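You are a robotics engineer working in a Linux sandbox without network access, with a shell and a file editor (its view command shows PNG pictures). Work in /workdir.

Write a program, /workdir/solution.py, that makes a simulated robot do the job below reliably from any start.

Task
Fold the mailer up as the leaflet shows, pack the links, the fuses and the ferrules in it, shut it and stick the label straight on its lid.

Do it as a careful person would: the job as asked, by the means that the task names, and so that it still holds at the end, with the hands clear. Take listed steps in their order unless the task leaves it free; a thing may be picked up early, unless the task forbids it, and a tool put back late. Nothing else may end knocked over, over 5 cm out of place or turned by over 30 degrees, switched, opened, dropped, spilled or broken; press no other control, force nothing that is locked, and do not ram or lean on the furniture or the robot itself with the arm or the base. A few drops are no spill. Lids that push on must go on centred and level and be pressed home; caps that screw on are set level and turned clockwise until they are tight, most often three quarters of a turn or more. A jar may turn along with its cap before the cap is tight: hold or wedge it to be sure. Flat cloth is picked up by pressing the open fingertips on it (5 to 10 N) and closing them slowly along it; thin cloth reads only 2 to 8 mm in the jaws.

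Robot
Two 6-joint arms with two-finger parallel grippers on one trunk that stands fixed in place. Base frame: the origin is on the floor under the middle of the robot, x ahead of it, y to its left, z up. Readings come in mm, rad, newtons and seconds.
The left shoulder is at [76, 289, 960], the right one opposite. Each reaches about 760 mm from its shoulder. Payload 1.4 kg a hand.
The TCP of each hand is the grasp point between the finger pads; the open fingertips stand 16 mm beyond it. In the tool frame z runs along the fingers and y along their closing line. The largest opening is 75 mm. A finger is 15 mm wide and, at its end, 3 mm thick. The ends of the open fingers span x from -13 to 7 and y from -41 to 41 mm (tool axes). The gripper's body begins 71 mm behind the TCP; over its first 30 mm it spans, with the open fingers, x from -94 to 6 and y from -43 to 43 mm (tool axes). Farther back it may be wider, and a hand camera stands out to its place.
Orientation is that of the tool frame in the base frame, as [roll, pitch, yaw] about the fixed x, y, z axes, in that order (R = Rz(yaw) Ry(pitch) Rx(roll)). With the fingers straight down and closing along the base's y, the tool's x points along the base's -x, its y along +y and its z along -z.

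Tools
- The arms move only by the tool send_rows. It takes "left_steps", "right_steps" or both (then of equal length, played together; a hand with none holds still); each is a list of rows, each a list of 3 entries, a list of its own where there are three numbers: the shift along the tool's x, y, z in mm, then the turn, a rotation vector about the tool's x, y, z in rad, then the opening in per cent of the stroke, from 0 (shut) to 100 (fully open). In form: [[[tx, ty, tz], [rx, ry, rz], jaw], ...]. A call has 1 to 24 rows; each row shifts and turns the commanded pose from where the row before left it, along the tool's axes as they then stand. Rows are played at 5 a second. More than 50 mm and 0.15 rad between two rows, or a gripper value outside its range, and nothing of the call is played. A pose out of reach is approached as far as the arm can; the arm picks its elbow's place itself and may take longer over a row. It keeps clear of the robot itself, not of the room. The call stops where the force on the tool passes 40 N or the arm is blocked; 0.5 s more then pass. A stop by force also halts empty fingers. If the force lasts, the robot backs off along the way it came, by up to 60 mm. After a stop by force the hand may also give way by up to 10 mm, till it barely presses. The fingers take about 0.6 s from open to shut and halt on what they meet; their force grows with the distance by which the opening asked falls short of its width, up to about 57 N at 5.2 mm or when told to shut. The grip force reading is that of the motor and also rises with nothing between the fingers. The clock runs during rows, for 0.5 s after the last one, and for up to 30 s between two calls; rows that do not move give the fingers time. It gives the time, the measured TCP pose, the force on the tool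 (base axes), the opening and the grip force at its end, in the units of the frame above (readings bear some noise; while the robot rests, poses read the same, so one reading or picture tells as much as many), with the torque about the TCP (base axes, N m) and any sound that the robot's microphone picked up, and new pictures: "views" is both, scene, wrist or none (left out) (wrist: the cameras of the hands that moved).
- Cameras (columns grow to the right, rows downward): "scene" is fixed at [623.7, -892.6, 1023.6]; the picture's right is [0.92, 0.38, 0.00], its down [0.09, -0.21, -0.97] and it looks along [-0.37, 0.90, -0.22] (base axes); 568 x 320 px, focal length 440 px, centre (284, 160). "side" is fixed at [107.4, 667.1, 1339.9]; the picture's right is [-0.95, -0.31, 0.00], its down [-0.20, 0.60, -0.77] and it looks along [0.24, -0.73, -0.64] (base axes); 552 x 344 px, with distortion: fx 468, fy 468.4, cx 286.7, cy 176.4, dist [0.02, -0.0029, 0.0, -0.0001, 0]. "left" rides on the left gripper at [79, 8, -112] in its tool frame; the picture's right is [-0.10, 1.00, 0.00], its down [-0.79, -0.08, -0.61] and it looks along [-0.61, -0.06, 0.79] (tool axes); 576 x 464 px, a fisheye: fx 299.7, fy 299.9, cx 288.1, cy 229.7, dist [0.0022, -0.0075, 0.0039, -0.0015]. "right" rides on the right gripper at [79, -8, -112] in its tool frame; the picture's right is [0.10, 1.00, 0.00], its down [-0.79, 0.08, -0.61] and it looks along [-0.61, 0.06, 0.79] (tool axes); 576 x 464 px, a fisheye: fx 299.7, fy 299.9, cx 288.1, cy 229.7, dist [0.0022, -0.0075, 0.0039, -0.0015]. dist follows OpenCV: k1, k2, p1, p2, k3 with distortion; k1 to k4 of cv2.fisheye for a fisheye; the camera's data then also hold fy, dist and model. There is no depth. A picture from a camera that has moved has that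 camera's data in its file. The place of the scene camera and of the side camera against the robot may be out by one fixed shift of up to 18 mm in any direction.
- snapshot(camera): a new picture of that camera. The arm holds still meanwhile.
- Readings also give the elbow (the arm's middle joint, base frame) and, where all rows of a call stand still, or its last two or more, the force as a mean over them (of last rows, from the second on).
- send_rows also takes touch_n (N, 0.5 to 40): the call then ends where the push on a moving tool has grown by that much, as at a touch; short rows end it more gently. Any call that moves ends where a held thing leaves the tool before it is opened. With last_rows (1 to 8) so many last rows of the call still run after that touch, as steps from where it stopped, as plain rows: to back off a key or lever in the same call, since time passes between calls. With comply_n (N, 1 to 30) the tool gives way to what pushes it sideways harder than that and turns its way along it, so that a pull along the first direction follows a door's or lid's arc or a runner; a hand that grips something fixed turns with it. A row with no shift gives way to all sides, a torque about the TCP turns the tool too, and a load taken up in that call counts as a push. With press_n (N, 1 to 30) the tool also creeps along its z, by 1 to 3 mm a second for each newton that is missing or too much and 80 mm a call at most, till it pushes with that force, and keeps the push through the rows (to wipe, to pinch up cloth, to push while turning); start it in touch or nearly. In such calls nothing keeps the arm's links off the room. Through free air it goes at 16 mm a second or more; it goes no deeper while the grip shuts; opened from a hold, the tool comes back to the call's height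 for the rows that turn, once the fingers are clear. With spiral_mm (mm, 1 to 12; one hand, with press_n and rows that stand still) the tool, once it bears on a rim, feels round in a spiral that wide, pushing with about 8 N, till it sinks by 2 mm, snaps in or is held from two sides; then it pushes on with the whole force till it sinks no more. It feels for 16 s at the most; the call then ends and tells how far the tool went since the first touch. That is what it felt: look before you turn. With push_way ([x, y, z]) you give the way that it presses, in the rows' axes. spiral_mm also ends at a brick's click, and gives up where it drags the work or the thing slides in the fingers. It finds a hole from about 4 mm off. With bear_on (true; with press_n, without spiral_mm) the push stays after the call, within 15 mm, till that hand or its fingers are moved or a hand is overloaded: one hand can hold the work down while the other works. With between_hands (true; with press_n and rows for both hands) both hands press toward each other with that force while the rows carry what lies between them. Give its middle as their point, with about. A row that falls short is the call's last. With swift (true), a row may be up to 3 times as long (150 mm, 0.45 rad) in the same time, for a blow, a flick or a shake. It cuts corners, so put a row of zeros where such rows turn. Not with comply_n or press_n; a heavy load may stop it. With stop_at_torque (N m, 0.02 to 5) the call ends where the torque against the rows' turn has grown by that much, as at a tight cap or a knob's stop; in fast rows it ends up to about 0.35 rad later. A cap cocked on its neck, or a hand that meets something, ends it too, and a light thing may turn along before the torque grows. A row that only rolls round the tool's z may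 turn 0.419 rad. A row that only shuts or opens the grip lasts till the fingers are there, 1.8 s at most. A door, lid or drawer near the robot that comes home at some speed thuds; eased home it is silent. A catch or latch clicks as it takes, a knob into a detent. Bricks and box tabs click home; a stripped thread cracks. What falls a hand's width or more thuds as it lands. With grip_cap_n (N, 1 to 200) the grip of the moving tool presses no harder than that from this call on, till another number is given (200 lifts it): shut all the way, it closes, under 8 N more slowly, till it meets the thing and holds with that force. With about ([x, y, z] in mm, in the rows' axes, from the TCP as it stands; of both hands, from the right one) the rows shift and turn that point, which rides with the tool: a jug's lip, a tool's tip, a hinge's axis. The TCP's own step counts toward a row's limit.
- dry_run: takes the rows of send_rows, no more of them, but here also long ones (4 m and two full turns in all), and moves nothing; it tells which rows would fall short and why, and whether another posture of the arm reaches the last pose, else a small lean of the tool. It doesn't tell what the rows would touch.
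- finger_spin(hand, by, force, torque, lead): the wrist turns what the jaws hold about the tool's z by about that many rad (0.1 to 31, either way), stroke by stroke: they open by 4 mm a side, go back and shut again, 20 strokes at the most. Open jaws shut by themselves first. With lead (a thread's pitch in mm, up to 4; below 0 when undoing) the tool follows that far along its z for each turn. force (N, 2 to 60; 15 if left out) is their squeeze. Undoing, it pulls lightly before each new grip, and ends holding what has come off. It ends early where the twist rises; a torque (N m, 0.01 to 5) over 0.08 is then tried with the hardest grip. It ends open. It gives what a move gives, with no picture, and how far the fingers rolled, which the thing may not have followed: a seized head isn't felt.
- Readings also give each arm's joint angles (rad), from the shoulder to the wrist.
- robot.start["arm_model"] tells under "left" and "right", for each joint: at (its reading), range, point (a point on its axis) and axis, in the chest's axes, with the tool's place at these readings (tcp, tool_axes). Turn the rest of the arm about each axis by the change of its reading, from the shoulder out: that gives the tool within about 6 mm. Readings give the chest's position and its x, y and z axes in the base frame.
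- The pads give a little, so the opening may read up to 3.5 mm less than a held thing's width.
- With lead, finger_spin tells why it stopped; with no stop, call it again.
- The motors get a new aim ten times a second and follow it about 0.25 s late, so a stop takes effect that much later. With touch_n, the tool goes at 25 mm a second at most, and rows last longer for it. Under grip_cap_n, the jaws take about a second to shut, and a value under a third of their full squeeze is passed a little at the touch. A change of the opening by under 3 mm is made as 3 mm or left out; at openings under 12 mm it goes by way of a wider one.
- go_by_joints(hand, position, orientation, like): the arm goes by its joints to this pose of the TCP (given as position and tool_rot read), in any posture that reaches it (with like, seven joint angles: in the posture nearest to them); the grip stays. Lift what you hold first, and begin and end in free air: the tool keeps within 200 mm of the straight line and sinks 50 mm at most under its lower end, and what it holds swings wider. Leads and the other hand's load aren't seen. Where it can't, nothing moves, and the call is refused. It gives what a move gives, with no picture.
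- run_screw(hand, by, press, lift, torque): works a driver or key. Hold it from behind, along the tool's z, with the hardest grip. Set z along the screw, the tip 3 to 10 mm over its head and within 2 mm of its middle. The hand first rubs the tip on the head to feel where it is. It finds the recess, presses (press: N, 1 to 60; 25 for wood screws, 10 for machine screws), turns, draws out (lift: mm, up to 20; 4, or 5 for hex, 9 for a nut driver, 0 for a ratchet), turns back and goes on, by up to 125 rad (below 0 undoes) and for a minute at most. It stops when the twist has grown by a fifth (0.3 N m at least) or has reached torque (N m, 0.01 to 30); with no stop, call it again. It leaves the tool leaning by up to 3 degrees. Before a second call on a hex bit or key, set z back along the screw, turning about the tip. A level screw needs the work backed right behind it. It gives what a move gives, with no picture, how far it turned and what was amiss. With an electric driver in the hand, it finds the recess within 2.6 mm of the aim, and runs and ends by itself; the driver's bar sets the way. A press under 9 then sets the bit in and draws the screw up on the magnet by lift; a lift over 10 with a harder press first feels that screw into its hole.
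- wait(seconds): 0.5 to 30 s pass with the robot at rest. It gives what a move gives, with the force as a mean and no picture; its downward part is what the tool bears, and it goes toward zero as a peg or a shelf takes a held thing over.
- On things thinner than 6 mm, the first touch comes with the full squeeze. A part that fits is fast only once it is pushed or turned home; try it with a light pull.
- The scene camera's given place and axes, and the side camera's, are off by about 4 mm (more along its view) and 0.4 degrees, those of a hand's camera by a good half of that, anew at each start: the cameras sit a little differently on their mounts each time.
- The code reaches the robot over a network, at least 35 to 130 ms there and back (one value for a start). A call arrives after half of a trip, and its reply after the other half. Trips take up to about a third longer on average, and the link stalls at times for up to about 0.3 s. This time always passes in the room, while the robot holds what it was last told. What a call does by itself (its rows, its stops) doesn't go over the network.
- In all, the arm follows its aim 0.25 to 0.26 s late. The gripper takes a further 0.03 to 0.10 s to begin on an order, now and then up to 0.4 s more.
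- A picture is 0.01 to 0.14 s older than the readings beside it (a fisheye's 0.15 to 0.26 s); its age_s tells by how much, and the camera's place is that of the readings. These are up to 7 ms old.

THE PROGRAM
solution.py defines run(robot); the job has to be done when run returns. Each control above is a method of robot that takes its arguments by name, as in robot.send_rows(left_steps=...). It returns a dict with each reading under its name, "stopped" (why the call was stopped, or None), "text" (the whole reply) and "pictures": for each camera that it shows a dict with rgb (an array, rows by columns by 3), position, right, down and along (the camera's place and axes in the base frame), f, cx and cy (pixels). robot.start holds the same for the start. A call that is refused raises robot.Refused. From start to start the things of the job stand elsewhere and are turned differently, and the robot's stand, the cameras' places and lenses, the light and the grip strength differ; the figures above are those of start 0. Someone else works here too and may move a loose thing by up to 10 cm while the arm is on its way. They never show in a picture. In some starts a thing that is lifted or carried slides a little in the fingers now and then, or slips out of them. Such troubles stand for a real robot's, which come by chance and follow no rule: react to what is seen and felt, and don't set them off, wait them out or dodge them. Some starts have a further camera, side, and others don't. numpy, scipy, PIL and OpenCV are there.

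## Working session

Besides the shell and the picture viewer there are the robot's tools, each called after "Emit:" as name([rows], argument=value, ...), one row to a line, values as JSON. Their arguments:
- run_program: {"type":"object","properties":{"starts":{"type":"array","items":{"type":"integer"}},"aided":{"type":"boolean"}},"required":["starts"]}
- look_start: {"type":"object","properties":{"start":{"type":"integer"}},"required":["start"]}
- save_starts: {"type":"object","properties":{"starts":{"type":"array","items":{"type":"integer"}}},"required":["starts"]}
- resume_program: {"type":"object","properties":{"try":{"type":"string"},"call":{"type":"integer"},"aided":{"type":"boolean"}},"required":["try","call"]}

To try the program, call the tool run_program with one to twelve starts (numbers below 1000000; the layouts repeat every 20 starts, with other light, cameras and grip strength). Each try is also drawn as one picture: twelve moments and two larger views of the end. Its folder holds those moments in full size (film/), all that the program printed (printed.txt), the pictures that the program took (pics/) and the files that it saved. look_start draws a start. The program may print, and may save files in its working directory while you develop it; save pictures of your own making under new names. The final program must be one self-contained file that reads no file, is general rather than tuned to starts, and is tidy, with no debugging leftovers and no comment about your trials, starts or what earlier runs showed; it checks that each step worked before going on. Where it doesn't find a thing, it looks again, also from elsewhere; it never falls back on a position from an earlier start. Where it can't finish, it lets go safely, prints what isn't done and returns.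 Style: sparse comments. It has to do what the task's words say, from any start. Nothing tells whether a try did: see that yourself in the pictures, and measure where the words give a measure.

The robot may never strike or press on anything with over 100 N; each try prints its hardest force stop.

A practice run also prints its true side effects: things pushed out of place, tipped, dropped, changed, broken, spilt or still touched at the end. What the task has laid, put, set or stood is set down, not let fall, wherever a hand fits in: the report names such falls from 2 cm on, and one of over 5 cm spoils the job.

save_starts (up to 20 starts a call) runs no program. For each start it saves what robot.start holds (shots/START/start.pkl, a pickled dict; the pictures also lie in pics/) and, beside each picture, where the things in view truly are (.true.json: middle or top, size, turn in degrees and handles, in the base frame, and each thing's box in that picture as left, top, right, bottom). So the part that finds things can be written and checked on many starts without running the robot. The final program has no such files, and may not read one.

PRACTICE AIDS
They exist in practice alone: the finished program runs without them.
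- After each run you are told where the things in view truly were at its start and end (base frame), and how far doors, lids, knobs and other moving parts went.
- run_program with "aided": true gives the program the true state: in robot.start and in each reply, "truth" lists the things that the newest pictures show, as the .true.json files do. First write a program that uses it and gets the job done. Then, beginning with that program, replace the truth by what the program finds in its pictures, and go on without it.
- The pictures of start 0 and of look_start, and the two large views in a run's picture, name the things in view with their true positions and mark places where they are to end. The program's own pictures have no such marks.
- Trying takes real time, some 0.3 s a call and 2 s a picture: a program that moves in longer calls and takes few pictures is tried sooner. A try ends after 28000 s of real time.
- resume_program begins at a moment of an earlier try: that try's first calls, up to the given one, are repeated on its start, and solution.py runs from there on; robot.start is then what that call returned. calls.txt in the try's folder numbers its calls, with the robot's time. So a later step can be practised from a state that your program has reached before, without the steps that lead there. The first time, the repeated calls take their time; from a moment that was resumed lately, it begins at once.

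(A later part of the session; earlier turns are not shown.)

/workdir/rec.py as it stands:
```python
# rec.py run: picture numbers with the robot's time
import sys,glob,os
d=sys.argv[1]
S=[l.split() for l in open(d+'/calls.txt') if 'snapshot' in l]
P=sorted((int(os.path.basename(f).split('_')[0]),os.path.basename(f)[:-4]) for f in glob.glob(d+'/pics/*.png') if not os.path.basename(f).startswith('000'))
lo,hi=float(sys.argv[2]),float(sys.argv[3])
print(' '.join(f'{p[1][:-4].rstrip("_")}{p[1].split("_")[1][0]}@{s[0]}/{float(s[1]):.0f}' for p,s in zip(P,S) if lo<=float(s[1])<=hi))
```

View /workdir/runs/146_start121/film.png

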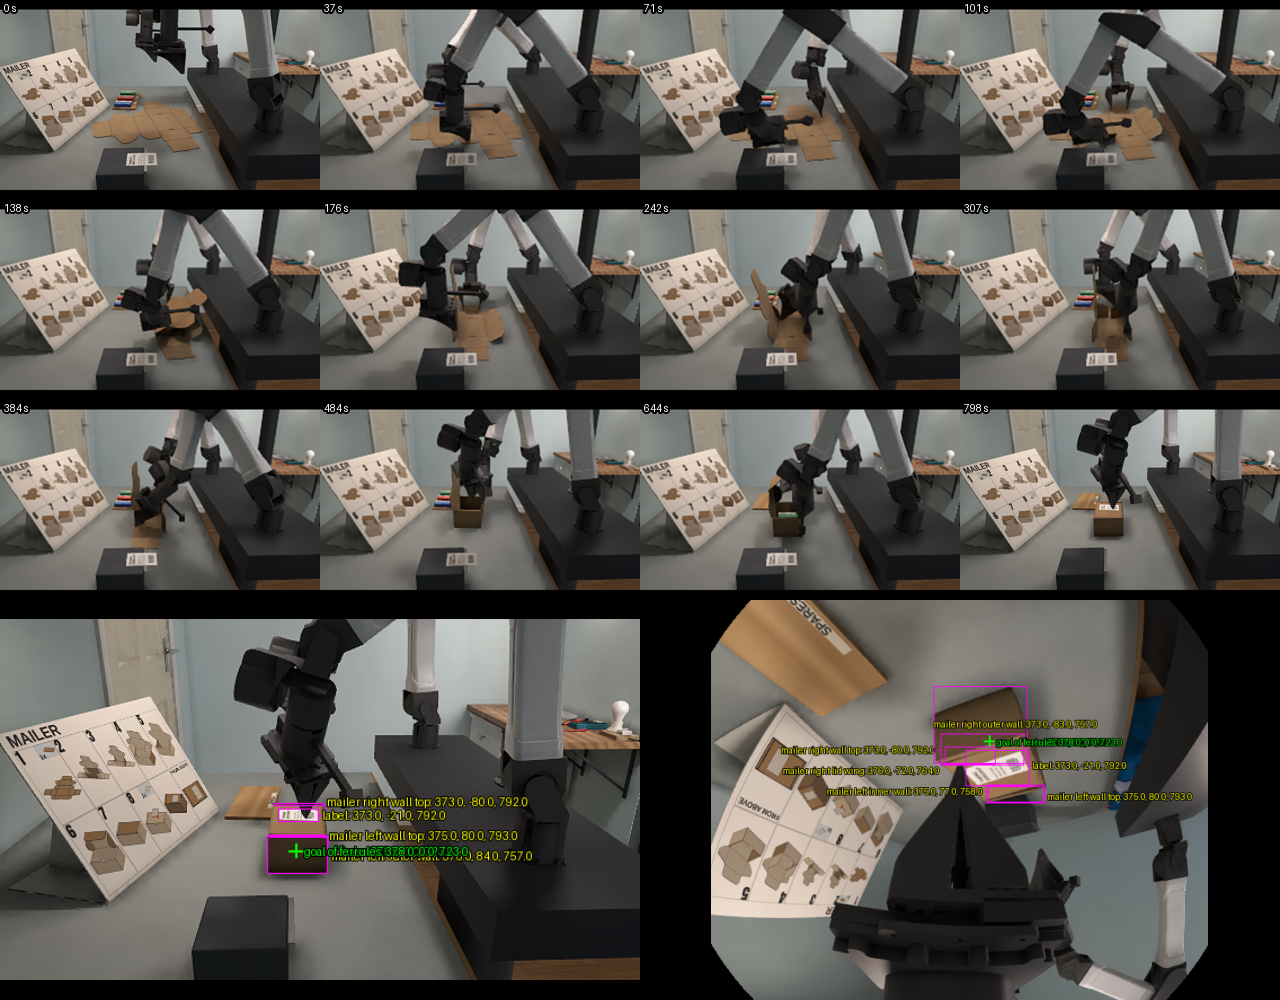

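Emit:
run_program(starts=[130,131,132,133,134,135,136,137,138,139])

```text
start 130: the program ran to its end; ended at 758 s after 359 calls; force stops 0; side effects: none; picture: runs/147_start130/film.png
truly, at the start (base frame, mm): mailer middle [333.0, 52.0, 721.0], turned -58.0 degrees; links middle [489.0, -227.0, 737.0], turned 0.0 degrees; mailer inside top [336.0, 54.0, 723.0], turned -58.0 degrees; fuses middle [489.0, -305.0, 737.0], turned 0.0 degrees; ferrules middle [488.0, -383.0, 737.0], turned 0.0 degrees; label middle [377.0, 363.0, 795.0], turned -90.0 degrees; mailer front wall middle [259.0, 6.0, 721.0], turned to 0.0 degrees (shut 90.0, open 0.0); mailer left front ear middle [206.0, 94.0, 721.0], turned to -0.0 degrees (shut 90.0, open 0.0); mailer left outer wall middle [270.0, 153.0, 721.0], turned to -0.0 degrees (shut 90.0, open 0.0); mailer right inner wall middle [436.0, -114.0, 721.0], turned to -0.0 degrees (shut 90.0, open 0.0); mailer right wall top middle [416.0, -82.0, 721.0], turned to -0.0 degrees (shut 90.0, open 0.0); mailer left wall top middle [249.0, 186.0, 721.0], turned to -0.0 degrees (shut 90.0, open 0.0); mailer right front ear middle [314.0, -80.0, 721.0], turned to -0.0 degrees (shut 90.0, open 0.0); mailer back wall middle [407.0, 98.0, 721.0], turned to -0.0 degrees (shut 90.0, open 0.0); spares board middle [481.0, -305.0, 724.0], turned -90.0 degrees; mailer right outer wall middle [396.0, -49.0, 721.0], turned to -0.0 degrees (shut 90.0, open 0.0)
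truly, at the end (base frame, mm): mailer middle [409.0, -6.0, 721.0], turned -91.0 degrees; links middle [411.0, -7.0, 731.0], turned 0.0 degrees; mailer inside top [413.0, -6.0, 723.0], turned -91.0 degrees; fuses middle [410.0, -6.0, 747.0], turned 0.0 degrees; ferrules middle [409.0, -7.0, 763.0], turned 0.0 degrees; label middle [404.0, -25.0, 792.0], turned -91.0 degrees; mailer right wall top middle [408.0, -86.0, 792.0], turned to 94.0 degrees (shut 90.0, open 0.0); mailer left wall top middle [410.0, 74.0, 792.0], turned to 94.3 degrees (shut 90.0, open 0.0); mailer right outer wall middle [408.0, -89.0, 757.0], turned to 89.6 degrees (shut 90.0, open 0.0); mailer right front ear middle [378.0, -85.0, 756.0], turned to 89.5 degrees (shut 90.0, open 0.0); mailer left outer wall middle [410.0, 78.0, 757.0], turned to 89.6 degrees (shut 90.0, open 0.0); mailer left front ear middle [380.0, 75.0, 756.0], turned to 89.5 degrees (shut 90.0, open 0.0); mailer right inner wall middle [408.0, -82.0, 757.0], turned to 85.4 degrees (shut 90.0, open 0.0); mailer right lid wing middle [410.0, -75.0, 764.0], turned to 95.9 degrees (shut 90.0, open 0.0); mailer left lid wing middle [412.0, 65.0, 764.0], turned to 92.5 degrees (shut 90.0, open 0.0); mailer left inner wall middle [410.0, 71.0, 757.0], turned to 85.1 degrees (shut 90.0, open 0.0)
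truly, parts that move: mailer front wall turns from 90 (shut) to 0 (open) degrees: 0 at the start, 0 to 151.5 on the way, 89.3 at the end; mailer left front ear turns from 90 (shut) to 0 (open) degrees: -0 at the start, -38.3 to 167.4 on the way, 89.5 at the end; mailer left outer wall turns from 90 (shut) to 0 (open) degrees: -0 at the start, -0 to 90.4 on the way, 89.6 at the end; mailer right inner wall turns from 90 (shut) to 0 (open) degrees: -0 at the start, -0 to 124.2 on the way, 85.4 at the end; mailer right wall top turns from 90 (shut) to 0 (open) degrees: -0 at the start, -0.8 to 94.3 on the way, 94 at the end; mailer left wall top turns from 90 (shut) to 0 (open) degrees: -0 at the start, -1.1 to 94.5 on the way, 94.3 at the end; mailer right front ear turns from 90 (shut) to 0 (open) degrees: -0 at the start, -38.3 to 167 on the way, 89.5 at the end; mailer back wall turns from 90 (shut) to 0 (open) degrees: -0 at the start, -0.9 to 155.6 on the way, 91.1 at the end
The mailer is folded, packed, shut and labelled.

start 131: the program ran to its end; ended at 816 s after 382 calls; force stops 0; side effects: none; picture: runs/147_start131/film.png
truly, at the start (base frame, mm): mailer middle [290.0, -90.0, 721.0], turned -73.0 degrees; links middle [505.0, -209.0, 737.0], turned -1.0 degrees; mailer inside top [294.0, -89.0, 723.0], turned -73.0 degrees; fuses middle [503.0, -286.0, 737.0], turned -1.0 degrees; ferrules middle [501.0, -364.0, 737.0], turned -1.0 degrees; label middle [378.0, 376.0, 795.0], turned -90.0 degrees; mailer left outer wall middle [256.0, 24.0, 721.0], turned to -0.0 degrees (shut 90.0, open 0.0); mailer left wall top middle [245.0, 61.0, 721.0], turned to -0.0 degrees (shut 90.0, open 0.0); mailer left back ear middle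 [343.0, 33.0, 721.0], turned to 0.0 degrees (shut 90.0, open 0.0); mailer left inner wall middle [234.0, 97.0, 721.0], turned to -0.0 degrees (shut 90.0, open 0.0); mailer left front ear middle [179.0, -17.0, 721.0], turned to -0.0 degrees (shut 90.0, open 0.0); mailer back wall middle [374.0, -65.0, 721.0], turned to -0.0 degrees (shut 90.0, open 0.0); mailer left lid wing middle [426.0, 53.0, 721.0], turned to 0.0 degrees (shut 90.0, open 0.0); mailer right outer wall middle [324.0, -204.0, 721.0], turned to -0.0 degrees (shut 90.0, open 0.0); mailer right wall top middle [336.0, -242.0, 721.0], turned to -0.0 degrees (shut 90.0, open 0.0); mailer front wall middle [207.0, -115.0, 721.0], turned to 0.0 degrees (shut 90.0, open 0.0)
truly, at the end (base frame, mm): mailer middle [383.0, -16.0, 721.0], turned -93.0 degrees; links middle [386.0, -17.0, 731.0], turned -3.0 degrees; mailer inside top [387.0, -16.0, 723.0], turned -93.0 degrees; fuses middle [391.0, -16.0, 747.0], turned -1.0 degrees; ferrules middle [387.0, -15.0, 763.0], turned -2.0 degrees; label middle [377.0, -36.0, 792.0], turned -93.0 degrees; mailer right wall top middle [378.0, -96.0, 792.0], turned to 93.9 degrees (shut 90.0, open 0.0); mailer left wall top middle [387.0, 64.0, 792.0], turned to 94.5 degrees (shut 90.0, open 0.0); mailer right outer wall middle [378.0, -100.0, 757.0], turned to 89.6 degrees (shut 90.0, open 0.0); mailer left outer wall middle [387.0, 67.0, 757.0], turned to 89.6 degrees (shut 90.0, open 0.0); mailer right front ear middle [349.0, -95.0, 756.0], turned to 89.5 degrees (shut 90.0, open 0.0); mailer right lid wing middle [381.0, -87.0, 764.0], turned to 92.0 degrees (shut 90.0, open 0.0); mailer right inner wall middle [378.0, -92.0, 757.0], turned to 85.5 degrees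 (shut 90.0, open 0.0); mailer left front ear middle [358.0, 65.0, 756.0], turned to 89.5 degrees (shut 90.0, open 0.0); mailer left lid wing middle [389.0, 56.0, 764.0], turned to 89.2 degrees (shut 90.0, open 0.0); mailer left inner wall middle [387.0, 60.0, 757.0], turned to 84.9 degrees (shut 90.0, open 0.0)
truly, parts that move: mailer left outer wall turns from 90 (shut) to 0 (open) degrees: -0 at the start, -0 to 90.4 on the way, 89.6 at the end; mailer left wall top turns from 90 (shut) to 0 (open) degrees: -0 at the start, -0.6 to 94.7 on the way, 94.5 at the end; mailer left back ear turns from 90 (shut) to 0 (open) degrees: 0 at the start, -42.3 to 158.8 on the way, 89.5 at the end; mailer left inner wall turns from 90 (shut) to 0 (open) degrees: -0 at the start, -0 to 124.5 on the way, 84.9 at the end; mailer left front ear turns from 90 (shut) to 0 (open) degrees: -0 at the start, -35.5 to 169.8 on the way, 89.5 at the end; mailer back wall turns from 90 (shut) to 0 (open) degrees: -0 at the start, -0.5 to 152 on the way, 91.1 at the end; mailer left lid wing turns from 90 (shut) to 0 (open) degrees: 0 at the start, 0 to 149.6 on the way, 89.2 at the end; mailer right outer wall turns from 90 (shut) to 0 (open) degrees: -0 at the start, -3.4 to 90.4 on the way, 89.6 at the end
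The mailer is folded, packed, shut and labelled.

start 132: the program ran to its end; ended at 810 s after 380 calls; force stops 0; side effects: none; picture: runs/147_start132/film.png
truly, at the start (base frame, mm): mailer middle [424.0, 65.0, 721.0], turned -107.0 degrees; links middle [577.0, -173.0, 737.0], turned -4.0 degrees; mailer inside top [428.0, 64.0, 723.0], turned -107.0 degrees; fuses middle [572.0, -251.0, 737.0], turned -4.0 degrees; ferrules middle [567.0, -329.0, 737.0], turned -4.0 degrees; label middle [494.0, 417.0, 795.0], turned -90.0 degrees; label feeder middle [540.0, 417.0, 757.0], turned -90.0 degrees; mailer left front ear middle [371.0, 188.0, 721.0], turned to -0.0 degrees (shut 90.0, open 0.0); mailer left inner wall middle [480.0, 253.0, 721.0], turned to -0.0 degrees (shut 90.0, open 0.0); mailer left wall top middle [469.0, 217.0, 721.0], turned to -0.0 degrees (shut 90.0, open 0.0); spares board middle [564.0, -250.0, 724.0], turned -94.0 degrees; mailer left outer wall middle [458.0, 179.0, 721.0], turned to -0.0 degrees (shut 90.0, open 0.0)
truly, at the end (base frame, mm): mailer middle [402.0, -7.0, 721.0], turned -89.0 degrees; links middle [413.0, -5.0, 731.0], turned 3.0 degrees; mailer inside top [406.0, -7.0, 723.0], turned -89.0 degrees; fuses middle [410.0, -5.0, 747.0], turned 2.0 degrees; ferrules middle [412.0, -6.0, 763.0], turned 2.0 degrees; label middle [397.0, -26.0, 792.0], turned -88.0 degrees; mailer left wall top middle [401.0, 73.0, 792.0], turned to 93.9 degrees (shut 90.0, open 0.0); mailer right wall top middle [404.0, -87.0, 792.0], turned to 91.3 degrees (shut 90.0, open 0.0); mailer left outer wall middle [401.0, 77.0, 757.0], turned to 89.6 degrees (shut 90.0, open 0.0); mailer right outer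 wall middle [404.0, -90.0, 757.0], turned to 89.6 degrees (shut 90.0, open 0.0); mailer left front ear middle [372.0, 73.0, 756.0], turned to 89.5 degrees (shut 90.0, open 0.0); mailer right front ear middle [375.0, -88.0, 756.0], turned to 89.5 degrees (shut 90.0, open 0.0); mailer left lid wing middle [403.0, 64.0, 764.0], turned to 92.6 degrees (shut 90.0, open 0.0); mailer left inner wall middle [401.0, 69.0, 757.0], turned to 85.5 degrees (shut 90.0, open 0.0); mailer right lid wing middle [406.0, -79.0, 764.0], turned to 90.6 degrees (shut 90.0, open 0.0); mailer right inner wall middle [404.0, -83.0, 758.0], turned to 88.1 degrees (shut 90.0, open 0.0)
truly, parts that move: mailer left front ear turns from 90 (shut) to 0 (open) degrees: -0 at the start, -38.4 to 167.3 on the way, 89.5 at the end; mailer left inner wall turns from 90 (shut) to 0 (open) degrees: -0 at the start, -0 to 124.9 on the way, 85.5 at the end; mailer left wall top turns from 90 (shut) to 0 (open) degrees: -0 at the start, -0.9 to 94.2 on the way, 93.9 at the end; mailer left outer wall turns from 90 (shut) to 0 (open) degrees: -0 at the start, -0 to 90.4 on the way, 89.6 at the end; mailer right inner wall turns from 90 (shut) to 0 (open) degrees: -0 at the start, -0 to 124.3 on the way, 88.1 at the end; mailer front wall turns from 90 (shut) to 0 (open) degrees: 0 at the start, 0 to 151.5 on the way, 89.3 at the end; mailer right wall top turns from 90 (shut) to 0 (open) degrees: -0 at the start, -0.7 to 91.8 on the way, 91.3 at the end; mailer right outer wall turns from 90 (shut) to 0 (open) degrees: -0 at the start, -1.5 to 90.4 on the way, 89.6 at the end
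The mailer is folded, packed, shut and labelled.

start 133: the program ran to its end; ended at 798 s after 388 calls; force stops 0; side effects: none; picture: runs/147_start133/film.png
truly, at the start (base frame, mm): mailer middle [317.0, -21.0, 721.0], turned -68.0 degrees; links middle [535.0, -149.0, 737.0], turned -1.0 degrees; mailer inside top [321.0, -20.0, 723.0], turned -68.0 degrees; fuses middle [533.0, -227.0, 737.0], turned -1.0 degrees; ferrules middle [532.0, -305.0, 737.0], turned -1.0 degrees; label middle [433.0, 360.0, 795.0], turned -88.0 degrees; mailer left outer wall middle [273.0, 89.0, 721.0], turned to -0.0 degrees (shut 90.0, open 0.0); mailer left front ear middle [200.0, 43.0, 721.0], turned to -0.0 degrees (shut 90.0, open 0.0); mailer left wall top middle [259.0, 126.0, 721.0], turned to -0.0 degrees (shut 90.0, open 0.0); mailer left back ear middle [359.0, 106.0, 721.0], turned to 0.0 degrees (shut 90.0, open 0.0); mailer left inner wall middle [245.0, 161.0, 721.0], turned to -0.0 degrees (shut 90.0, open 0.0); mailer front wall middle [236.0, -53.0, 721.0], turned to 0.0 degrees (shut 90.0, open 0.0); mailer back wall middle [398.0, 11.0, 721.0], turned to -0.0 degrees (shut 90.0, open 0.0); mailer left lid wing middle [441.0, 133.0, 721.0], turned to 0.0 degrees (shut 90.0, open 0.0); mailer right front ear middle [275.0, -148.0, 721.0], turned to -0.0 degrees (shut 90.0, open 0.0); mailer right outer wall middle [361.0, -132.0, 721.0], turned to -0.0 degrees (shut 90.0, open 0.0)
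truly, at the end (base frame, mm): mailer middle [378.0, -10.0, 721.0], turned -90.0 degrees; links middle [383.0, -12.0, 731.0], turned 0.0 degrees; mailer inside top [382.0, -10.0, 723.0], turned -90.0 degrees; fuses middle [386.0, -12.0, 747.0], turned 1.0 degrees; ferrules middle [386.0, -11.0, 763.0], turned 2.0 degrees; label middle [376.0, -31.0, 792.0], turned -91.0 degrees; mailer left wall top middle [378.0, 70.0, 792.0], turned to 91.1 degrees (shut 90.0, open 0.0); mailer right wall top middle [378.0, -90.0, 792.0], turned to 94.4 degrees (shut 90.0, open 0.0); mailer left outer wall middle [378.0, 73.0, 757.0], turned to 89.6 degrees (shut 90.0, open 0.0); mailer right outer wall middle [378.0, -94.0, 757.0], turned to 89.6 degrees (shut 90.0, open 0.0); mailer right front ear middle [349.0, -90.0, 756.0], turned to 89.5 degrees (shut 90.0, open 0.0); mailer left front ear middle [349.0, 70.0, 756.0], turned to 89.5 degrees (shut 90.0, open 0.0); mailer right lid wing middle [380.0, -82.0, 764.0], turned to 91.1 degrees (shut 90.0, open 0.0); mailer left lid wing middle [380.0, 61.0, 764.0], turned to 91.9 degrees (shut 90.0, open 0.0); mailer left inner wall middle [378.0, 66.0, 758.0], turned to 88.3 degrees (shut 90.0, open 0.0); mailer right inner wall middle [378.0, -87.0, 757.0], turned to 85.0 degrees (shut 90.0, open 0.0)
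truly, parts that move: mailer left outer wall turns from 90 (shut) to 0 (open) degrees: -0 at the start, -0 to 90.4 on the way, 89.6 at the end; mailer left front ear turns from 90 (shut) to 0 (open) degrees: -0 at the start, -50.9 to 172 on the way, 89.5 at the end; mailer left wall top turns from 90 (shut) to 0 (open) degrees: -0 at the start, -0.7 to 91.3 on the way, 91.1 at the end; mailer left back ear turns from 90 (shut) to 0 (open) degrees: 0 at the start, -52.2 to 163.4 on the way, 89.5 at the end; mailer left inner wall turns from 90 (shut) to 0 (open) degrees: -0 at the start, -0 to 125.1 on the way, 88.3 at the end; mailer front wall turns from 90 (shut) to 0 (open) degrees: 0 at the start, 0 to 155.1 on the way, 89.3 at the end; mailer back wall turns from 90 (shut) to 0 (open) degrees: -0 at the start, -3.2 to 155.2 on the way, 91.1 at the end; mailer left lid wing turns from 90 (shut) to 0 (open) degrees: 0 at the start, 0 to 155.2 on the way, 91.9 at the end
The mailer is folded, packed, shut and labelled.

start 134: the program ran to its end; ended at 794 s after 380 calls; force stops 0; side effects: none; picture: runs/147_start134/film.png
truly, at the start (base frame, mm): mailer middle [377.0, -18.0, 721.0], turned -79.0 degrees; links middle [598.0, -155.0, 737.0], turned -5.0 degrees; mailer inside top [381.0, -17.0, 723.0], turned -79.0 degrees; fuses middle [591.0, -233.0, 737.0], turned -5.0 degrees; ferrules middle [584.0, -310.0, 737.0], turned -5.0 degrees; label middle [485.0, 410.0, 795.0], turned -91.0 degrees; mailer left wall top middle [346.0, 137.0, 721.0], turned to -0.0 degrees (shut 90.0, open 0.0); mailer left outer wall middle [354.0, 99.0, 721.0], turned to -0.0 degrees (shut 90.0, open 0.0); mailer left inner wall middle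 [339.0, 174.0, 721.0], turned to -0.0 degrees (shut 90.0, open 0.0); mailer left front ear middle [273.0, 66.0, 721.0], turned to -0.0 degrees (shut 90.0, open 0.0); mailer left back ear middle [441.0, 100.0, 721.0], turned to 0.0 degrees (shut 90.0, open 0.0); mailer front wall middle [292.0, -35.0, 721.0], turned to 0.0 degrees (shut 90.0, open 0.0); mailer back wall middle [463.0, -1.0, 721.0], turned to -0.0 degrees (shut 90.0, open 0.0); mailer left lid wing middle [526.0, 112.0, 721.0], turned to 0.0 degrees (shut 90.0, open 0.0); mailer right front ear middle [314.0, -135.0, 721.0], turned to -0.0 degrees (shut 90.0, open 0.0); mailer lid middle [546.0, 16.0, 721.0], turned to -0.0 degrees (shut 90.0, open 0.0)
truly, at the end (base frame, mm): mailer middle [389.0, -3.0, 721.0], turned -87.0 degrees; links middle [395.0, -6.0, 731.0], turned 4.0 degrees; mailer inside top [393.0, -2.0, 723.0], turned -87.0 degrees; fuses middle [392.0, -5.0, 747.0], turned 3.0 degrees; ferrules middle [395.0, -5.0, 763.0], turned 4.0 degrees; label middle [387.0, -24.0, 792.0], turned -86.0 degrees; mailer right wall top middle [393.0, -83.0, 793.0], turned to 82.1 degrees (shut 90.0, open 0.0); mailer left wall top middle [384.0, 77.0, 793.0], turned to 87.6 degrees (shut 90.0, open 0.0); mailer right outer wall middle [393.0, -86.0, 757.0], turned to 89.7 degrees (shut 90.0, open 0.0); mailer right front ear middle [364.0, -84.0, 756.0], turned to 89.5 degrees (shut 90.0, open 0.0); mailer left outer wall middle [384.0, 81.0, 757.0], turned to 89.6 degrees (shut 90.0, open 0.0); mailer right lid wing middle [395.0, -75.0, 764.0], turned to 89.2 degrees (shut 90.0, open 0.0); mailer right inner wall middle [393.0, -79.0, 759.0], turned to 97.3 degrees (shut 90.0, open 0.0); mailer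 left front ear middle [355.0, 76.0, 756.0], turned to 89.5 degrees (shut 90.0, open 0.0); mailer left lid wing middle [387.0, 69.0, 764.0], turned to 91.6 degrees (shut 90.0, open 0.0); mailer left inner wall middle [385.0, 74.0, 758.0], turned to 91.9 degrees (shut 90.0, open 0.0)
truly, parts that move: mailer left wall top turns from 90 (shut) to 0 (open) degrees: -0 at the start, -1 to 87.8 on the way, 87.6 at the end; mailer left outer wall turns from 90 (shut) to 0 (open) degrees: -0 at the start, -0 to 90.4 on the way, 89.6 at the end; mailer left inner wall turns from 90 (shut) to 0 (open) degrees: -0 at the start, -0 to 124.9 on the way, 91.9 at the end; mailer left front ear turns from 90 (shut) to 0 (open) degrees: -0 at the start, -49.7 to 172 on the way, 89.5 at the end; mailer left back ear turns from 90 (shut) to 0 (open) degrees: 0 at the start, -53.8 to 161.6 on the way, 89.5 at the end; mailer front wall turns from 90 (shut) to 0 (open) degrees: 0 at the start, 0 to 154.7 on the way, 89.3 at the end; mailer back wall turns from 90 (shut) to 0 (open) degrees: -0 at the start, -2.3 to 155.8 on the way, 91.1 at the end; mailer left lid wing turns from 90 (shut) to 0 (open) degrees: 0 at the start, 0 to 154.6 on the way, 91.6 at the end
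The mailer is folded, packed, shut and labelled.

start 135: the program ran to its end; ended at 814 s after 393 calls; force stops 0; side effects: none; picture: runs/147_start135/film.png
truly, at the start (base frame, mm): mailer middle [354.0, -14.0, 721.0], turned -70.0 degrees; links middle [528.0, -247.0, 737.0], turned 12.0 degrees; mailer inside top [358.0, -13.0, 723.0], turned -70.0 degrees; fuses middle [544.0, -324.0, 737.0], turned 12.0 degrees; ferrules middle [560.0, -400.0, 737.0], turned 12.0 degrees; label middle [451.0, 272.0, 795.0], turned -90.0 degrees; mailer left front ear middle [239.0, 53.0, 721.0], turned to -0.0 degrees (shut 90.0, open 0.0); mailer front wall middle [273.0, -44.0, 721.0], turned to 0.0 degrees (shut 90.0, open 0.0); mailer left outer wall middle [313.0, 98.0, 721.0], turned to -0.0 degrees (shut 90.0, open 0.0); mailer left wall top middle [300.0, 134.0, 721.0], turned to -0.0 degrees (shut 90.0, open 0.0); mailer left inner wall middle [287.0, 170.0, 721.0], turned to -0.0 degrees (shut 90.0, open 0.0); mailer left back ear middle [399.0, 112.0, 721.0], turned to 0.0 degrees (shut 90.0, open 0.0); mailer back wall middle [436.0, 16.0, 721.0], turned to -0.0 degrees (shut 90.0, open 0.0); mailer right front ear middle [309.0, -140.0, 721.0], turned to -0.0 degrees (shut 90.0, open 0.0); mailer right outer wall middle [395.0, -126.0, 721.0], turned to -0.0 degrees (shut 90.0, open 0.0); mailer right back ear middle [470.0, -81.0, 721.0], turned to 0.0 degrees (shut 90.0, open 0.0)
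truly, at the end (base frame, mm): mailer middle [399.0, -38.0, 721.0], turned -90.0 degrees; links middle [401.0, -39.0, 731.0], turned 2.0 degrees; mailer inside top [403.0, -38.0, 723.0], turned -90.0 degrees; fuses middle [398.0, -39.0, 747.0], turned 1.0 degrees; ferrules middle [401.0, -35.0, 763.0], turned 0.0 degrees; label middle [399.0, -59.0, 792.0], turned -90.0 degrees; mailer left wall top middle [399.0, 42.0, 792.0], turned to 94.4 degrees (shut 90.0, open 0.0); mailer right wall top middle [399.0, -118.0, 793.0], turned to 83.4 degrees (shut 90.0, open 0.0); mailer left outer wall middle [399.0, 46.0, 757.0], turned to 89.6 degrees (shut 90.0, open 0.0); mailer right outer wall middle [399.0, -121.0, 757.0], turned to 89.6 degrees (shut 90.0, open 0.0); mailer left front ear middle [370.0, 42.0, 756.0], turned to 89.5 degrees (shut 90.0, open 0.0); mailer left lid wing middle [401.0, 34.0, 764.0], turned to 89.2 degrees (shut 90.0, open 0.0); mailer right front ear middle [370.0, -118.0, 756.0], turned to 89.5 degrees (shut 90.0, open 0.0); mailer right inner wall middle [399.0, -114.0, 759.0], turned to 95.9 degrees (shut 90.0, open 0.0); mailer left inner wall middle [399.0, 39.0, 757.0], turned to 85.1 degrees (shut 90.0, open 0.0); mailer right lid wing middle [401.0, -107.0, 764.0], turned to 95.7 degrees (shut 90.0, open 0.0)
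truly, parts that move: mailer left front ear turns from 90 (shut) to 0 (open) degrees: -0 at the start, -42.5 to 167.9 on the way, 89.5 at the end; mailer front wall turns from 90 (shut) to 0 (open) degrees: 0 at the start, 0 to 152.7 on the way, 89.3 at the end; mailer left outer wall turns from 90 (shut) to 0 (open) degrees: -0 at the start, -0 to 90.4 on the way, 89.6 at the end; mailer left wall top turns from 90 (shut) to 0 (open) degrees: -0 at the start, -0.8 to 94.6 on the way, 94.4 at the end; mailer left inner wall turns from 90 (shut) to 0 (open) degrees: -0 at the start, -0 to 124.5 on the way, 85.1 at the end; mailer left back ear turns from 90 (shut) to 0 (open) degrees: 0 at the start, -53.3 to 169.2 on the way, 89.5 at the end; mailer back wall turns from 90 (shut) to 0 (open) degrees: -0 at the start, -0.6 to 155.5 on the way, 91.1 at the end; mailer right front ear turns from 90 (shut) to 0 (open) degrees: -0 at the start, -42.5 to 170.3 on the way, 89.5 at the end
The mailer is folded, packed, shut and labelled.

start 136: the program ran to its end; ended at 806 s after 380 calls; force stops 0; side effects: none; picture: runs/147_start136/film.png
truly, at the start (base frame, mm): mailer middle [324.0, 10.0, 721.0], turned -87.0 degrees; links middle [565.0, -179.0, 737.0], turned -4.0 degrees; mailer inside top [328.0, 10.0, 723.0], turned -87.0 degrees; fuses middle [560.0, -257.0, 737.0], turned -4.0 degrees; ferrules middle [554.0, -334.0, 737.0], turned -4.0 degrees; label middle [441.0, 424.0, 795.0], turned -91.0 degrees; mailer left outer wall middle [318.0, 129.0, 721.0], turned to -0.0 degrees (shut 90.0, open 0.0); mailer left wall top middle [316.0, 168.0, 721.0], turned to -0.0 degrees (shut 90.0, open 0.0); mailer left inner wall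 middle [314.0, 206.0, 721.0], turned to -0.0 degrees (shut 90.0, open 0.0); mailer left front ear middle [233.0, 109.0, 721.0], turned to -0.0 degrees (shut 90.0, open 0.0); mailer left back ear middle [404.0, 117.0, 721.0], turned to 0.0 degrees (shut 90.0, open 0.0); mailer front wall middle [237.0, 6.0, 721.0], turned to 0.0 degrees (shut 90.0, open 0.0); mailer back wall middle [411.0, 15.0, 721.0], turned to -0.0 degrees (shut 90.0, open 0.0); mailer left lid wing middle [491.0, 117.0, 721.0], turned to 0.0 degrees (shut 90.0, open 0.0); mailer lid middle [496.0, 19.0, 721.0], turned to -0.0 degrees (shut 90.0, open 0.0); mailer right front ear middle [243.0, -96.0, 721.0], turned to -0.0 degrees (shut 90.0, open 0.0)
truly, at the end (base frame, mm): mailer middle [404.0, -16.0, 721.0], turned -89.0 degrees; links middle [411.0, -17.0, 731.0], turned 1.0 degrees; mailer inside top [408.0, -16.0, 723.0], turned -89.0 degrees; fuses middle [410.0, -17.0, 747.0], turned 2.0 degrees; ferrules middle [410.0, -17.0, 763.0], turned 2.0 degrees; label middle [403.0, -37.0, 792.0], turned -89.0 degrees; mailer left wall top middle [403.0, 65.0, 793.0], turned to 84.6 degrees (shut 90.0, open 0.0); mailer right wall top middle [405.0, -96.0, 792.0], turned to 92.6 degrees (shut 90.0, open 0.0); mailer left outer wall middle [403.0, 68.0, 757.0], turned to 89.6 degrees (shut 90.0, open 0.0); mailer right outer wall middle [405.0, -99.0, 757.0], turned to 89.6 degrees (shut 90.0, open 0.0); mailer left front ear middle [373.0, 64.0, 756.0], turned to 89.5 degrees (shut 90.0, open 0.0); mailer left inner wall middle [403.0, 61.0, 759.0], turned to 94.7 degrees (shut 90.0, open 0.0); mailer right front ear middle [376.0, -96.0, 756.0], turned to 89.5 degrees (shut 90.0, open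 0.0); mailer left lid wing middle [405.0, 53.0, 764.0], turned to 96.9 degrees (shut 90.0, open 0.0); mailer right lid wing middle [407.0, -87.0, 764.0], turned to 91.3 degrees (shut 90.0, open 0.0); mailer right inner wall middle [405.0, -92.0, 758.0], turned to 86.9 degrees (shut 90.0, open 0.0)
truly, parts that move: mailer left outer wall turns from 90 (shut) to 0 (open) degrees: -0 at the start, -0 to 90.4 on the way, 89.6 at the end; mailer left wall top turns from 90 (shut) to 0 (open) degrees: -0 at the start, -0.7 to 84.9 on the way, 84.6 at the end; mailer left inner wall turns from 90 (shut) to 0 (open) degrees: -0 at the start, -0 to 125.5 on the way, 94.7 at the end; mailer left front ear turns from 90 (shut) to 0 (open) degrees: -0 at the start, -52.4 to 169.4 on the way, 89.5 at the end; mailer left back ear turns from 90 (shut) to 0 (open) degrees: 0 at the start, -56.4 to 166.5 on the way, 89.5 at the end; mailer front wall turns from 90 (shut) to 0 (open) degrees: 0 at the start, 0 to 155.5 on the way, 89.3 at the end; mailer back wall turns from 90 (shut) to 0 (open) degrees: -0 at the start, -0.2 to 156.4 on the way, 91.1 at the end; mailer left lid wing turns from 90 (shut) to 0 (open) degrees: 0 at the start, 0 to 163.2 on the way, 96.9 at the end
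The mailer is folded, packed, shut and labelled.

start 137: the program ran to its end; ended at 1583 s after 553 calls; force stops 1, the hardest at 40 N; side effects: none; picture: runs/147_start137/film.png
truly, at the start (base frame, mm): mailer middle [381.0, 100.0, 721.0], turned -63.0 degrees; links middle [594.0, -335.0, 737.0], turned -93.0 degrees; mailer inside top [385.0, 102.0, 723.0], turned -63.0 degrees; fuses middle [517.0, -331.0, 737.0], turned -93.0 degrees; ferrules middle [439.0, -327.0, 737.0], turned -93.0 degrees; label middle [446.0, 469.0, 795.0], turned -91.0 degrees; mailer left outer wall middle [326.0, 205.0, 721.0], turned to -0.0 degrees (shut 90.0, open 0.0); mailer left back ear middle [410.0, 230.0, 721.0], turned to 0.0 degrees (shut 90.0, open 0.0); mailer back wall middle [459.0, 140.0, 721.0], turned to -0.0 degrees (shut 90.0, open 0.0); mailer left wall top middle [309.0, 240.0, 721.0], turned to -0.0 degrees (shut 90.0, open 0.0); mailer left front ear middle [258.0, 152.0, 721.0], turned to -0.0 degrees (shut 90.0, open 0.0); mailer front wall middle [304.0, 60.0, 721.0], turned to 0.0 degrees (shut 90.0, open 0.0); mailer left inner wall middle [291.0, 274.0, 721.0], turned to -0.0 degrees (shut 90.0, open 0.0); mailer left lid wing middle [489.0, 266.0, 721.0], turned to 0.0 degrees (shut 90.0, open 0.0); mailer lid middle [534.0, 179.0, 721.0], turned to -0.0 degrees (shut 90.0, open 0.0); mailer right outer wall middle [436.0, -6.0, 721.0], turned to -0.0 degrees (shut 90.0, open 0.0)
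truly, at the end (base frame, mm): mailer middle [385.0, -3.0, 721.0], turned -92.0 degrees; links middle [594.0, -335.0, 737.0], turned -93.0 degrees; mailer inside top [389.0, -3.0, 723.0], turned -92.0 degrees; fuses middle [517.0, -331.0, 737.0], turned -93.0 degrees; ferrules middle [439.0, -327.0, 737.0], turned -93.0 degrees; label middle [446.0, 469.0, 795.0], turned -91.0 degrees; mailer left inner wall middle [391.0, 137.0, 779.0], turned to 67.1 degrees (shut 90.0, open 0.0); mailer left lid wing middle [442.0, 93.0, 842.0], turned to 0.0 degrees (shut 90.0, open 0.0); mailer right lid wing middle [437.0, -103.0, 842.0], turned to -6.7 degrees (shut 90.0, open 0.0); mailer left wall top middle [392.0, 150.0, 745.0], turned to 32.4 degrees (shut 90.0, open 0.0); mailer right wall top middle [382.0, -83.0, 792.0], turned to 91.6 degrees (shut 90.0, open 0.0); mailer left front ear middle [360.0, 81.0, 755.0], turned to 81.2 degrees (shut 90.0, open 0.0); mailer left outer wall middle [390.0, 114.0, 732.0], turned to 17.2 degrees (shut 90.0, open 0.0); mailer right outer wall middle [382.0, -87.0, 757.0], turned to 89.6 degrees (shut 90.0, open 0.0); mailer right front ear middle [354.0, -82.0, 755.0], turned to 89.5 degrees (shut 90.0, open 0.0); mailer right inner wall middle [382.0, -79.0, 758.0], turned to 87.9 degrees (shut 90.0, open 0.0)
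truly, parts that move: mailer left outer wall turns from 90 (shut) to 0 (open) degrees: -0 at the start, -0 to 90.4 on the way, 17.2 at the end; mailer left back ear turns from 90 (shut) to 0 (open) degrees: 0 at the start, -53.1 to 156.3 on the way, 86.2 at the end; mailer back wall turns from 90 (shut) to 0 (open) degrees: -0 at the start, -0.8 to 155.6 on the way, 89.5 at the end; mailer left wall top turns from 90 (shut) to 0 (open) degrees: -0 at the start, -0.8 to 65.7 on the way, 32.4 at the end; mailer left front ear turns from 90 (shut) to 0 (open) degrees: -0 at the start, -33.7 to 167 on the way, 81.2 at the end; mailer front wall turns from 90 (shut) to 0 (open) degrees: 0 at the start, 0 to 150.2 on the way, 90.6 at the end; mailer left inner wall turns from 90 (shut) to 0 (open) degrees: -0 at the start, -0 to 131.2 on the way, 67.1 at the end; mailer left lid wing turns from 90 (shut) to 0 (open) degrees: 0 at the start, 0 to 0 on the way, 0 at the end
Trying again: stopped in row 12 (left hand): the force on the tool passed its limit at 40 N (the readings are from after the stop); the commanded pose is now the measured one
Trying again: the left tab did not click home
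Trying again: the left tab did not click home
Gave up: the left tab did not click home. Not done: closing the left side, packing the links, packing the fuses, packing the ferrules, folding the tuck flap, folding the right wing, folding the left wing, shutting the lid, sticking the label on

start 138: the program ran to its end; ended at 794 s after 365 calls; force stops 0; side effects: none; picture: runs/147_start138/film.png
truly, at the start (base frame, mm): mailer middle [373.0, -69.0, 721.0], turned -83.0 degrees; links middle [608.0, -224.0, 737.0], turned 0.0 degrees; mailer inside top [377.0, -69.0, 723.0], turned -83.0 degrees; fuses middle [608.0, -302.0, 737.0], turned 0.0 degrees; ferrules middle [608.0, -380.0, 737.0], turned 0.0 degrees; label middle [484.0, 376.0, 795.0], turned -91.0 degrees; mailer left wall top middle [354.0, 87.0, 721.0], turned to -0.0 degrees (shut 90.0, open 0.0); mailer left inner wall middle [350.0, 125.0, 721.0], turned to -0.0 degrees (shut 90.0, open 0.0); mailer left outer wall middle [359.0, 49.0, 721.0], turned to -0.0 degrees (shut 90.0, open 0.0); mailer right inner wall middle [397.0, -264.0, 721.0], turned to -0.0 degrees (shut 90.0, open 0.0); mailer right wall top middle [392.0, -226.0, 721.0], turned to -0.0 degrees (shut 90.0, open 0.0); mailer left front ear middle [276.0, 22.0, 721.0], turned to -0.0 degrees (shut 90.0, open 0.0); mailer right outer wall middle [388.0, -188.0, 721.0], turned to -0.0 degrees (shut 90.0, open 0.0); mailer right front ear middle [301.0, -182.0, 721.0], turned to -0.0 degrees (shut 90.0, open 0.0); mailer left back ear middle [446.0, 43.0, 721.0], turned to 0.0 degrees (shut 90.0, open 0.0); mailer front wall middle [287.0, -80.0, 721.0], turned to 0.0 degrees (shut 90.0, open 0.0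)
truly, at the end (base frame, mm): mailer middle [394.0, -18.0, 721.0], turned -92.0 degrees; links middle [399.0, -20.0, 731.0], turned 0.0 degrees; mailer inside top [398.0, -18.0, 723.0], turned -92.0 degrees; fuses middle [400.0, -21.0, 747.0], turned -2.0 degrees; ferrules middle [399.0, -19.0, 763.0], turned -1.0 degrees; label middle [393.0, -38.0, 792.0], turned -93.0 degrees; mailer right wall top middle [391.0, -98.0, 793.0], turned to 88.4 degrees (shut 90.0, open 0.0); mailer left wall top middle [398.0, 62.0, 792.0], turned to 94.5 degrees (shut 90.0, open 0.0); mailer left outer wall middle [398.0, 66.0, 757.0], turned to 89.6 degrees (shut 90.0, open 0.0); mailer right outer wall middle [391.0, -101.0, 757.0], turned to 89.6 degrees (shut 90.0, open 0.0); mailer right front ear middle [362.0, -97.0, 756.0], turned to 89.5 degrees (shut 90.0, open 0.0); mailer left front ear middle [368.0, 63.0, 756.0], turned to 89.5 degrees (shut 90.0, open 0.0); mailer left lid wing middle [399.0, 54.0, 764.0], turned to 90.5 degrees (shut 90.0, open 0.0); mailer right lid wing middle [393.0, -90.0, 764.0], turned to 90.4 degrees (shut 90.0, open 0.0); mailer right inner wall middle [391.0, -94.0, 758.0], turned to 91.0 degrees (shut 90.0, open 0.0); mailer left inner wall middle [397.0, 59.0, 757.0], turned to 84.9 degrees (shut 90.0, open 0.0)
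truly, parts that move: mailer left wall top turns from 90 (shut) to 0 (open) degrees: -0 at the start, -0.9 to 94.7 on the way, 94.5 at the end; mailer left inner wall turns from 90 (shut) to 0 (open) degrees: -0 at the start, -0 to 125.8 on the way, 84.9 at the end; mailer left outer wall turns from 90 (shut) to 0 (open) degrees: -0 at the start, -0 to 90.4 on the way, 89.6 at the end; mailer right inner wall turns from 90 (shut) to 0 (open) degrees: -0 at the start, -0 to 124.4 on the way, 91 at the end; mailer right wall top turns from 90 (shut) to 0 (open) degrees: -0 at the start, -0.6 to 88.7 on the way, 88.4 at the end; mailer left front ear turns from 90 (shut) to 0 (open) degrees: -0 at the start, -32.1 to 167.6 on the way, 89.5 at the end; mailer right outer wall turns from 90 (shut) to 0 (open) degrees: -0 at the start, -1.2 to 90.3 on the way, 89.6 at the end; mailer right front ear turns from 90 (shut) to 0 (open) degrees: -0 at the start, -32.1 to 166.8 on the way, 89.5 at the end
The mailer is folded, packed, shut and labelled.

start 139: the program ran to its end; ended at 805 s after 389 calls; force stops 0; side effects: none; picture: runs/147_start139/film.png
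truly, at the start (base frame, mm): mailer middle [256.0, 53.0, 721.0], turned -61.0 degrees; links middle [487.0, -166.0, 737.0], turned -2.0 degrees; mailer inside top [260.0, 55.0, 723.0], turned -61.0 degrees; fuses middle [483.0, -244.0, 737.0], turned -2.0 degrees; ferrules middle [480.0, -321.0, 737.0], turned -2.0 degrees; label middle [385.0, 390.0, 795.0], turned -89.0 degrees; mailer lid middle [407.0, 136.0, 721.0], turned to -0.0 degrees (shut 90.0, open 0.0); mailer left lid wing middle [359.0, 222.0, 721.0], turned to 0.0 degrees (shut 90.0, open 0.0); mailer back wall middle [332.0, 95.0, 721.0], turned to -0.0 degrees (shut 90.0, open 0.0); mailer left back ear middle [281.0, 184.0, 721.0], turned to 0.0 degrees (shut 90.0, open 0.0); mailer tuck flap middle [478.0, 176.0, 721.0], turned to 0.0 degrees (shut 90.0, open 0.0); mailer right lid wing middle [454.0, 50.0, 721.0], turned to 0.0 degrees (shut 90.0, open 0.0); mailer right back ear middle [381.0, 5.0, 721.0], turned to 0.0 degrees (shut 90.0, open 0.0); mailer left outer wall middle [198.0, 157.0, 721.0], turned to -0.0 degrees (shut 90.0, open 0.0); mailer left wall top middle [180.0, 191.0, 721.0], turned to -0.0 degrees (shut 90.0, open 0.0); mailer left inner wall middle [161.0, 224.0, 721.0], turned to -0.0 degrees (shut 90.0, open 0.0)
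truly, at the end (base frame, mm): mailer middle [396.0, -1.0, 721.0], turned -89.0 degrees; links middle [400.0, -4.0, 731.0], turned 2.0 degrees; mailer inside top [400.0, -1.0, 723.0], turned -89.0 degrees; fuses middle [402.0, -1.0, 747.0], turned 1.0 degrees; ferrules middle [402.0, -2.0, 763.0], turned 1.0 degrees; label middle [393.0, -19.0, 792.0], turned -88.0 degrees; mailer right wall top middle [398.0, -81.0, 793.0], turned to 87.5 degrees (shut 90.0, open 0.0); mailer left wall top middle [394.0, 79.0, 792.0], turned to 93.9 degrees (shut 90.0, open 0.0); mailer right outer wall middle [399.0, -85.0, 757.0], turned to 89.6 degrees (shut 90.0, open 0.0); mailer right front ear middle [369.0, -82.0, 756.0], turned to 89.5 degrees (shut 90.0, open 0.0); mailer left outer wall middle [394.0, 82.0, 757.0], turned to 89.6 degrees (shut 90.0, open 0.0); mailer right lid wing middle [400.0, -72.0, 764.0], turned to 92.0 degrees (shut 90.0, open 0.0); mailer right inner wall middle [398.0, -77.0, 758.0], turned to 91.9 degrees (shut 90.0, open 0.0); mailer left front ear middle [365.0, 78.0, 756.0], turned to 89.5 degrees (shut 90.0, open 0.0); mailer left lid wing middle [397.0, 71.0, 764.0], turned to 89.2 degrees (shut 90.0, open 0.0); mailer left inner wall middle [395.0, 75.0, 757.0], turned to 85.5 degrees (shut 90.0, open 0.0)
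truly, parts that move: mailer lid turns from 90 (shut) to 0 (open) degrees: -0 at the start, -8.5 to 91.5 on the way, 91.5 at the end; mailer left lid wing turns from 90 (shut) to 0 (open) degrees: 0 at the start, -0.2 to 147.5 on the way, 89.2 at the end; mailer back wall turns from 90 (shut) to 0 (open) degrees: -0 at the start, -1.3 to 152.1 on the way, 91.1 at the end; mailer left back ear turns from 90 (shut) to 0 (open) degrees: 0 at the start, -42.7 to 153.6 on the way, 89.5 at the end; mailer tuck flap turns from 90 (shut) to 0 (open) degrees: 0 at the start, -1.3 to 128.8 on the way, 88.1 at the end; mailer right lid wing turns from 90 (shut) to 0 (open) degrees: 0 at the start, -8.2 to 155.3 on the way, 92 at the end; mailer right back ear turns from 90 (shut) to 0 (open) degrees: 0 at the start, -42.4 to 166.8 on the way, 89.5 at the end; mailer left outer wall turns from 90 (shut) to 0 (open) degrees: -0 at the start, -0 to 90.4 on the way, 89.6 at the end
The mailer is folded, packed, shut and labelled.
```

```bash
cd /workdir && cp solution.py old/solution_147.py; python3 rec.py runs/147_start137 380 760; sed -n '195,275p' runs/147_start137/calls.txt | grep -v snapshot | tr '\n' ';'; cat an.py; cat tab.py | head -40
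```

```text
212l@178/399 213_rr@179/399 219l@184/422 220_rr@185/422 228l@193/439 229_rr@194/439 234l@198/450 235_rr@199/450 262l@225/493 263_rr@226/494 265l@228/495 266_rr@229/495 269l@231/500 270_rr@232/500 283l@244/527 284_rr@245/527 288l@249/538 289_rr@250/538
195 443.1 s send_rows;196 448.5 s send_rows;197 450.3 s send_rows;200 454.3 s send_rows;201 457.7 s send_rows;202 460.2 s send_rows;203 462.0 s send_rows;204 464.0 s send_rows;205 465.2 s send_rows;206 468.1 s send_rows;207 469.8 s send_rows;208 472.0 s send_rows;209 472.8 s send_rows;210 473.6 s send_rows;211 474.5 s send_rows;212 475.2 s send_rows;213 476.1 s send_rows;214 476.9 s send_rows;215 477.6 s send_rows;216 478.4 s send_rows;217 479.7 s send_rows;218 481.0 s send_rows;219 483.4 s send_rows;220 484.2 s go_by_joints;221 486.0 s send_rows;222 490.6 s send_rows;223 491.4 s go_by_joints;224 493.1 s send_rows;227 495.1 s send_rows;230 499.6 s send_rows;233 504.2 s send_rows;234 506.2 s send_rows;235 507.1 s send_rows;236 510.0 s send_rows;237 512.4 s send_rows;238 514.6 s send_rows;239 516.0 s send_rows;240 518.2 s send_rows;241 520.7 s send_rows;242 524.7 s send_rows;243 526.5 s send_rows;246 530.6 s send_rows;247 536.0 s send_rows;248 537.4 s send_rows;251 542.5 s send_rows;252 546.5 s send_rows;253 551.5 s send_rows;254 556.9 s send_rows;255 559.5 s send_rows;256 564.3 s send_rows;257 569.9 s send_rows;258 570.9 s send_rows;259 576.3 s send_rows;260 578.9 s send_rows;261 583.7 s send_rows;262 589.1 s send_rows;263 590.1 s send_rows;264 595.6 s send_rows;265 598.2 s send_rows;266 603.0 s send_rows;267 608.5 s send_rows;268 609.5 s send_rows;269 614.9 s send_rows;270 617.6 s send_rows;271 622.4 s send_rows;272 628.0 s send_rows;273 629.0 s send_rows;274 634.4 s send_rows;275 637.0 s send_rows;# an.py N: anomalies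 of the last N runs
import sys,glob,re
for d in sorted(glob.glob('/workdir/runs/*'))[-int(sys.argv[1]):]:
    L=[re.sub(r'\s+',' ',l.strip()) for l in open(d+'/log.txt')]; out=[]; last={}; step=''; n=0; keep=0
    for l in L:
        m=re.match(r'\d+ (\w+) .*t=\d+',l)
        if m: step=re.sub(r' t=\d+','',l); n=0; continue
        l=re.sub(r' [LR](top|inner)[+-][5-7]\b(?!\()','',l)
        exp=re.findall(r'(\w+)([+-]\d+)\((\d+)\)(\??)',l); n+=bool(exp); why=''
        if re.search('##|TROUBLE|Error|leant|limit|out of reach|blocked|thud',l): why='!'; keep=0
        elif exp and n>1 and not re.search('trim|crease|stand_side|shut',step): why='again'
        elif any(abs(int(e))>11 and not q for _,e,_,q in exp): why='est'
        elif ' spot ' in l and ('False' in l or max(map(abs,map(int,re.search(r'spot \w+ (\S+)',l).group(1).split(','))))>10): why='spot'
        elif (e:=re.search(r'\| e(\S+)',l)) and max(map(abs,map(int,e.group(1).split(","))))>9: why="place"
        elif re.search(r'FIT(-|0\.[01])',l): why='fit'
        if why: out.append(f'[{step}] {l[:150]}')
        for k,v in re.findall(r'(links|fuses|ferrules|label)@(\S+)',l): last[k]=v
        for k,v in re.findall(r'\b(tuck|[LR]wing|[LR]frontE|[LR]backE|[LR]inner)=(\d+)',l):
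            if re.search(k+r'[+-]\d+\(',l): last.setdefault(k,[]).append(v)
    print('==',d[14:],L[-1][:40],*[f"{k}:{v if isinstance(v,str) else '/'.join(v)}" for k,v in last.items()])
    for o in out[:14]: print('  ',o)
import pickle,math,glob,sys
s=lambda a:math.sin(math.radians(a)); c=lambda a:math.cos(math.radians(a)); h=sys.argv[2]
S=pickle.load(open(glob.glob(f'runs/{sys.argv[1]}*/states.pkl')[0],'rb')); last=0
for n in sorted(S):
    T=pickle.loads(S[n])['things']; o,t,i=[T[f'mailer {h} {k}']['now'] for k in ('outer wall','wall top','inner wall')]
    a=o+t+i; v=83.1+71.1*c(o)+6.9*c(o+t); z=71.1*s(o)+6.9*s(o+t)
    if t>55 and (o,t,i)!=last: print(f'{n}:({o},{t},{i}) %.2f/%.2f'%(v+72*c(a),z+72*s(a)),end='; ')
    last=o,t,i
print()
```

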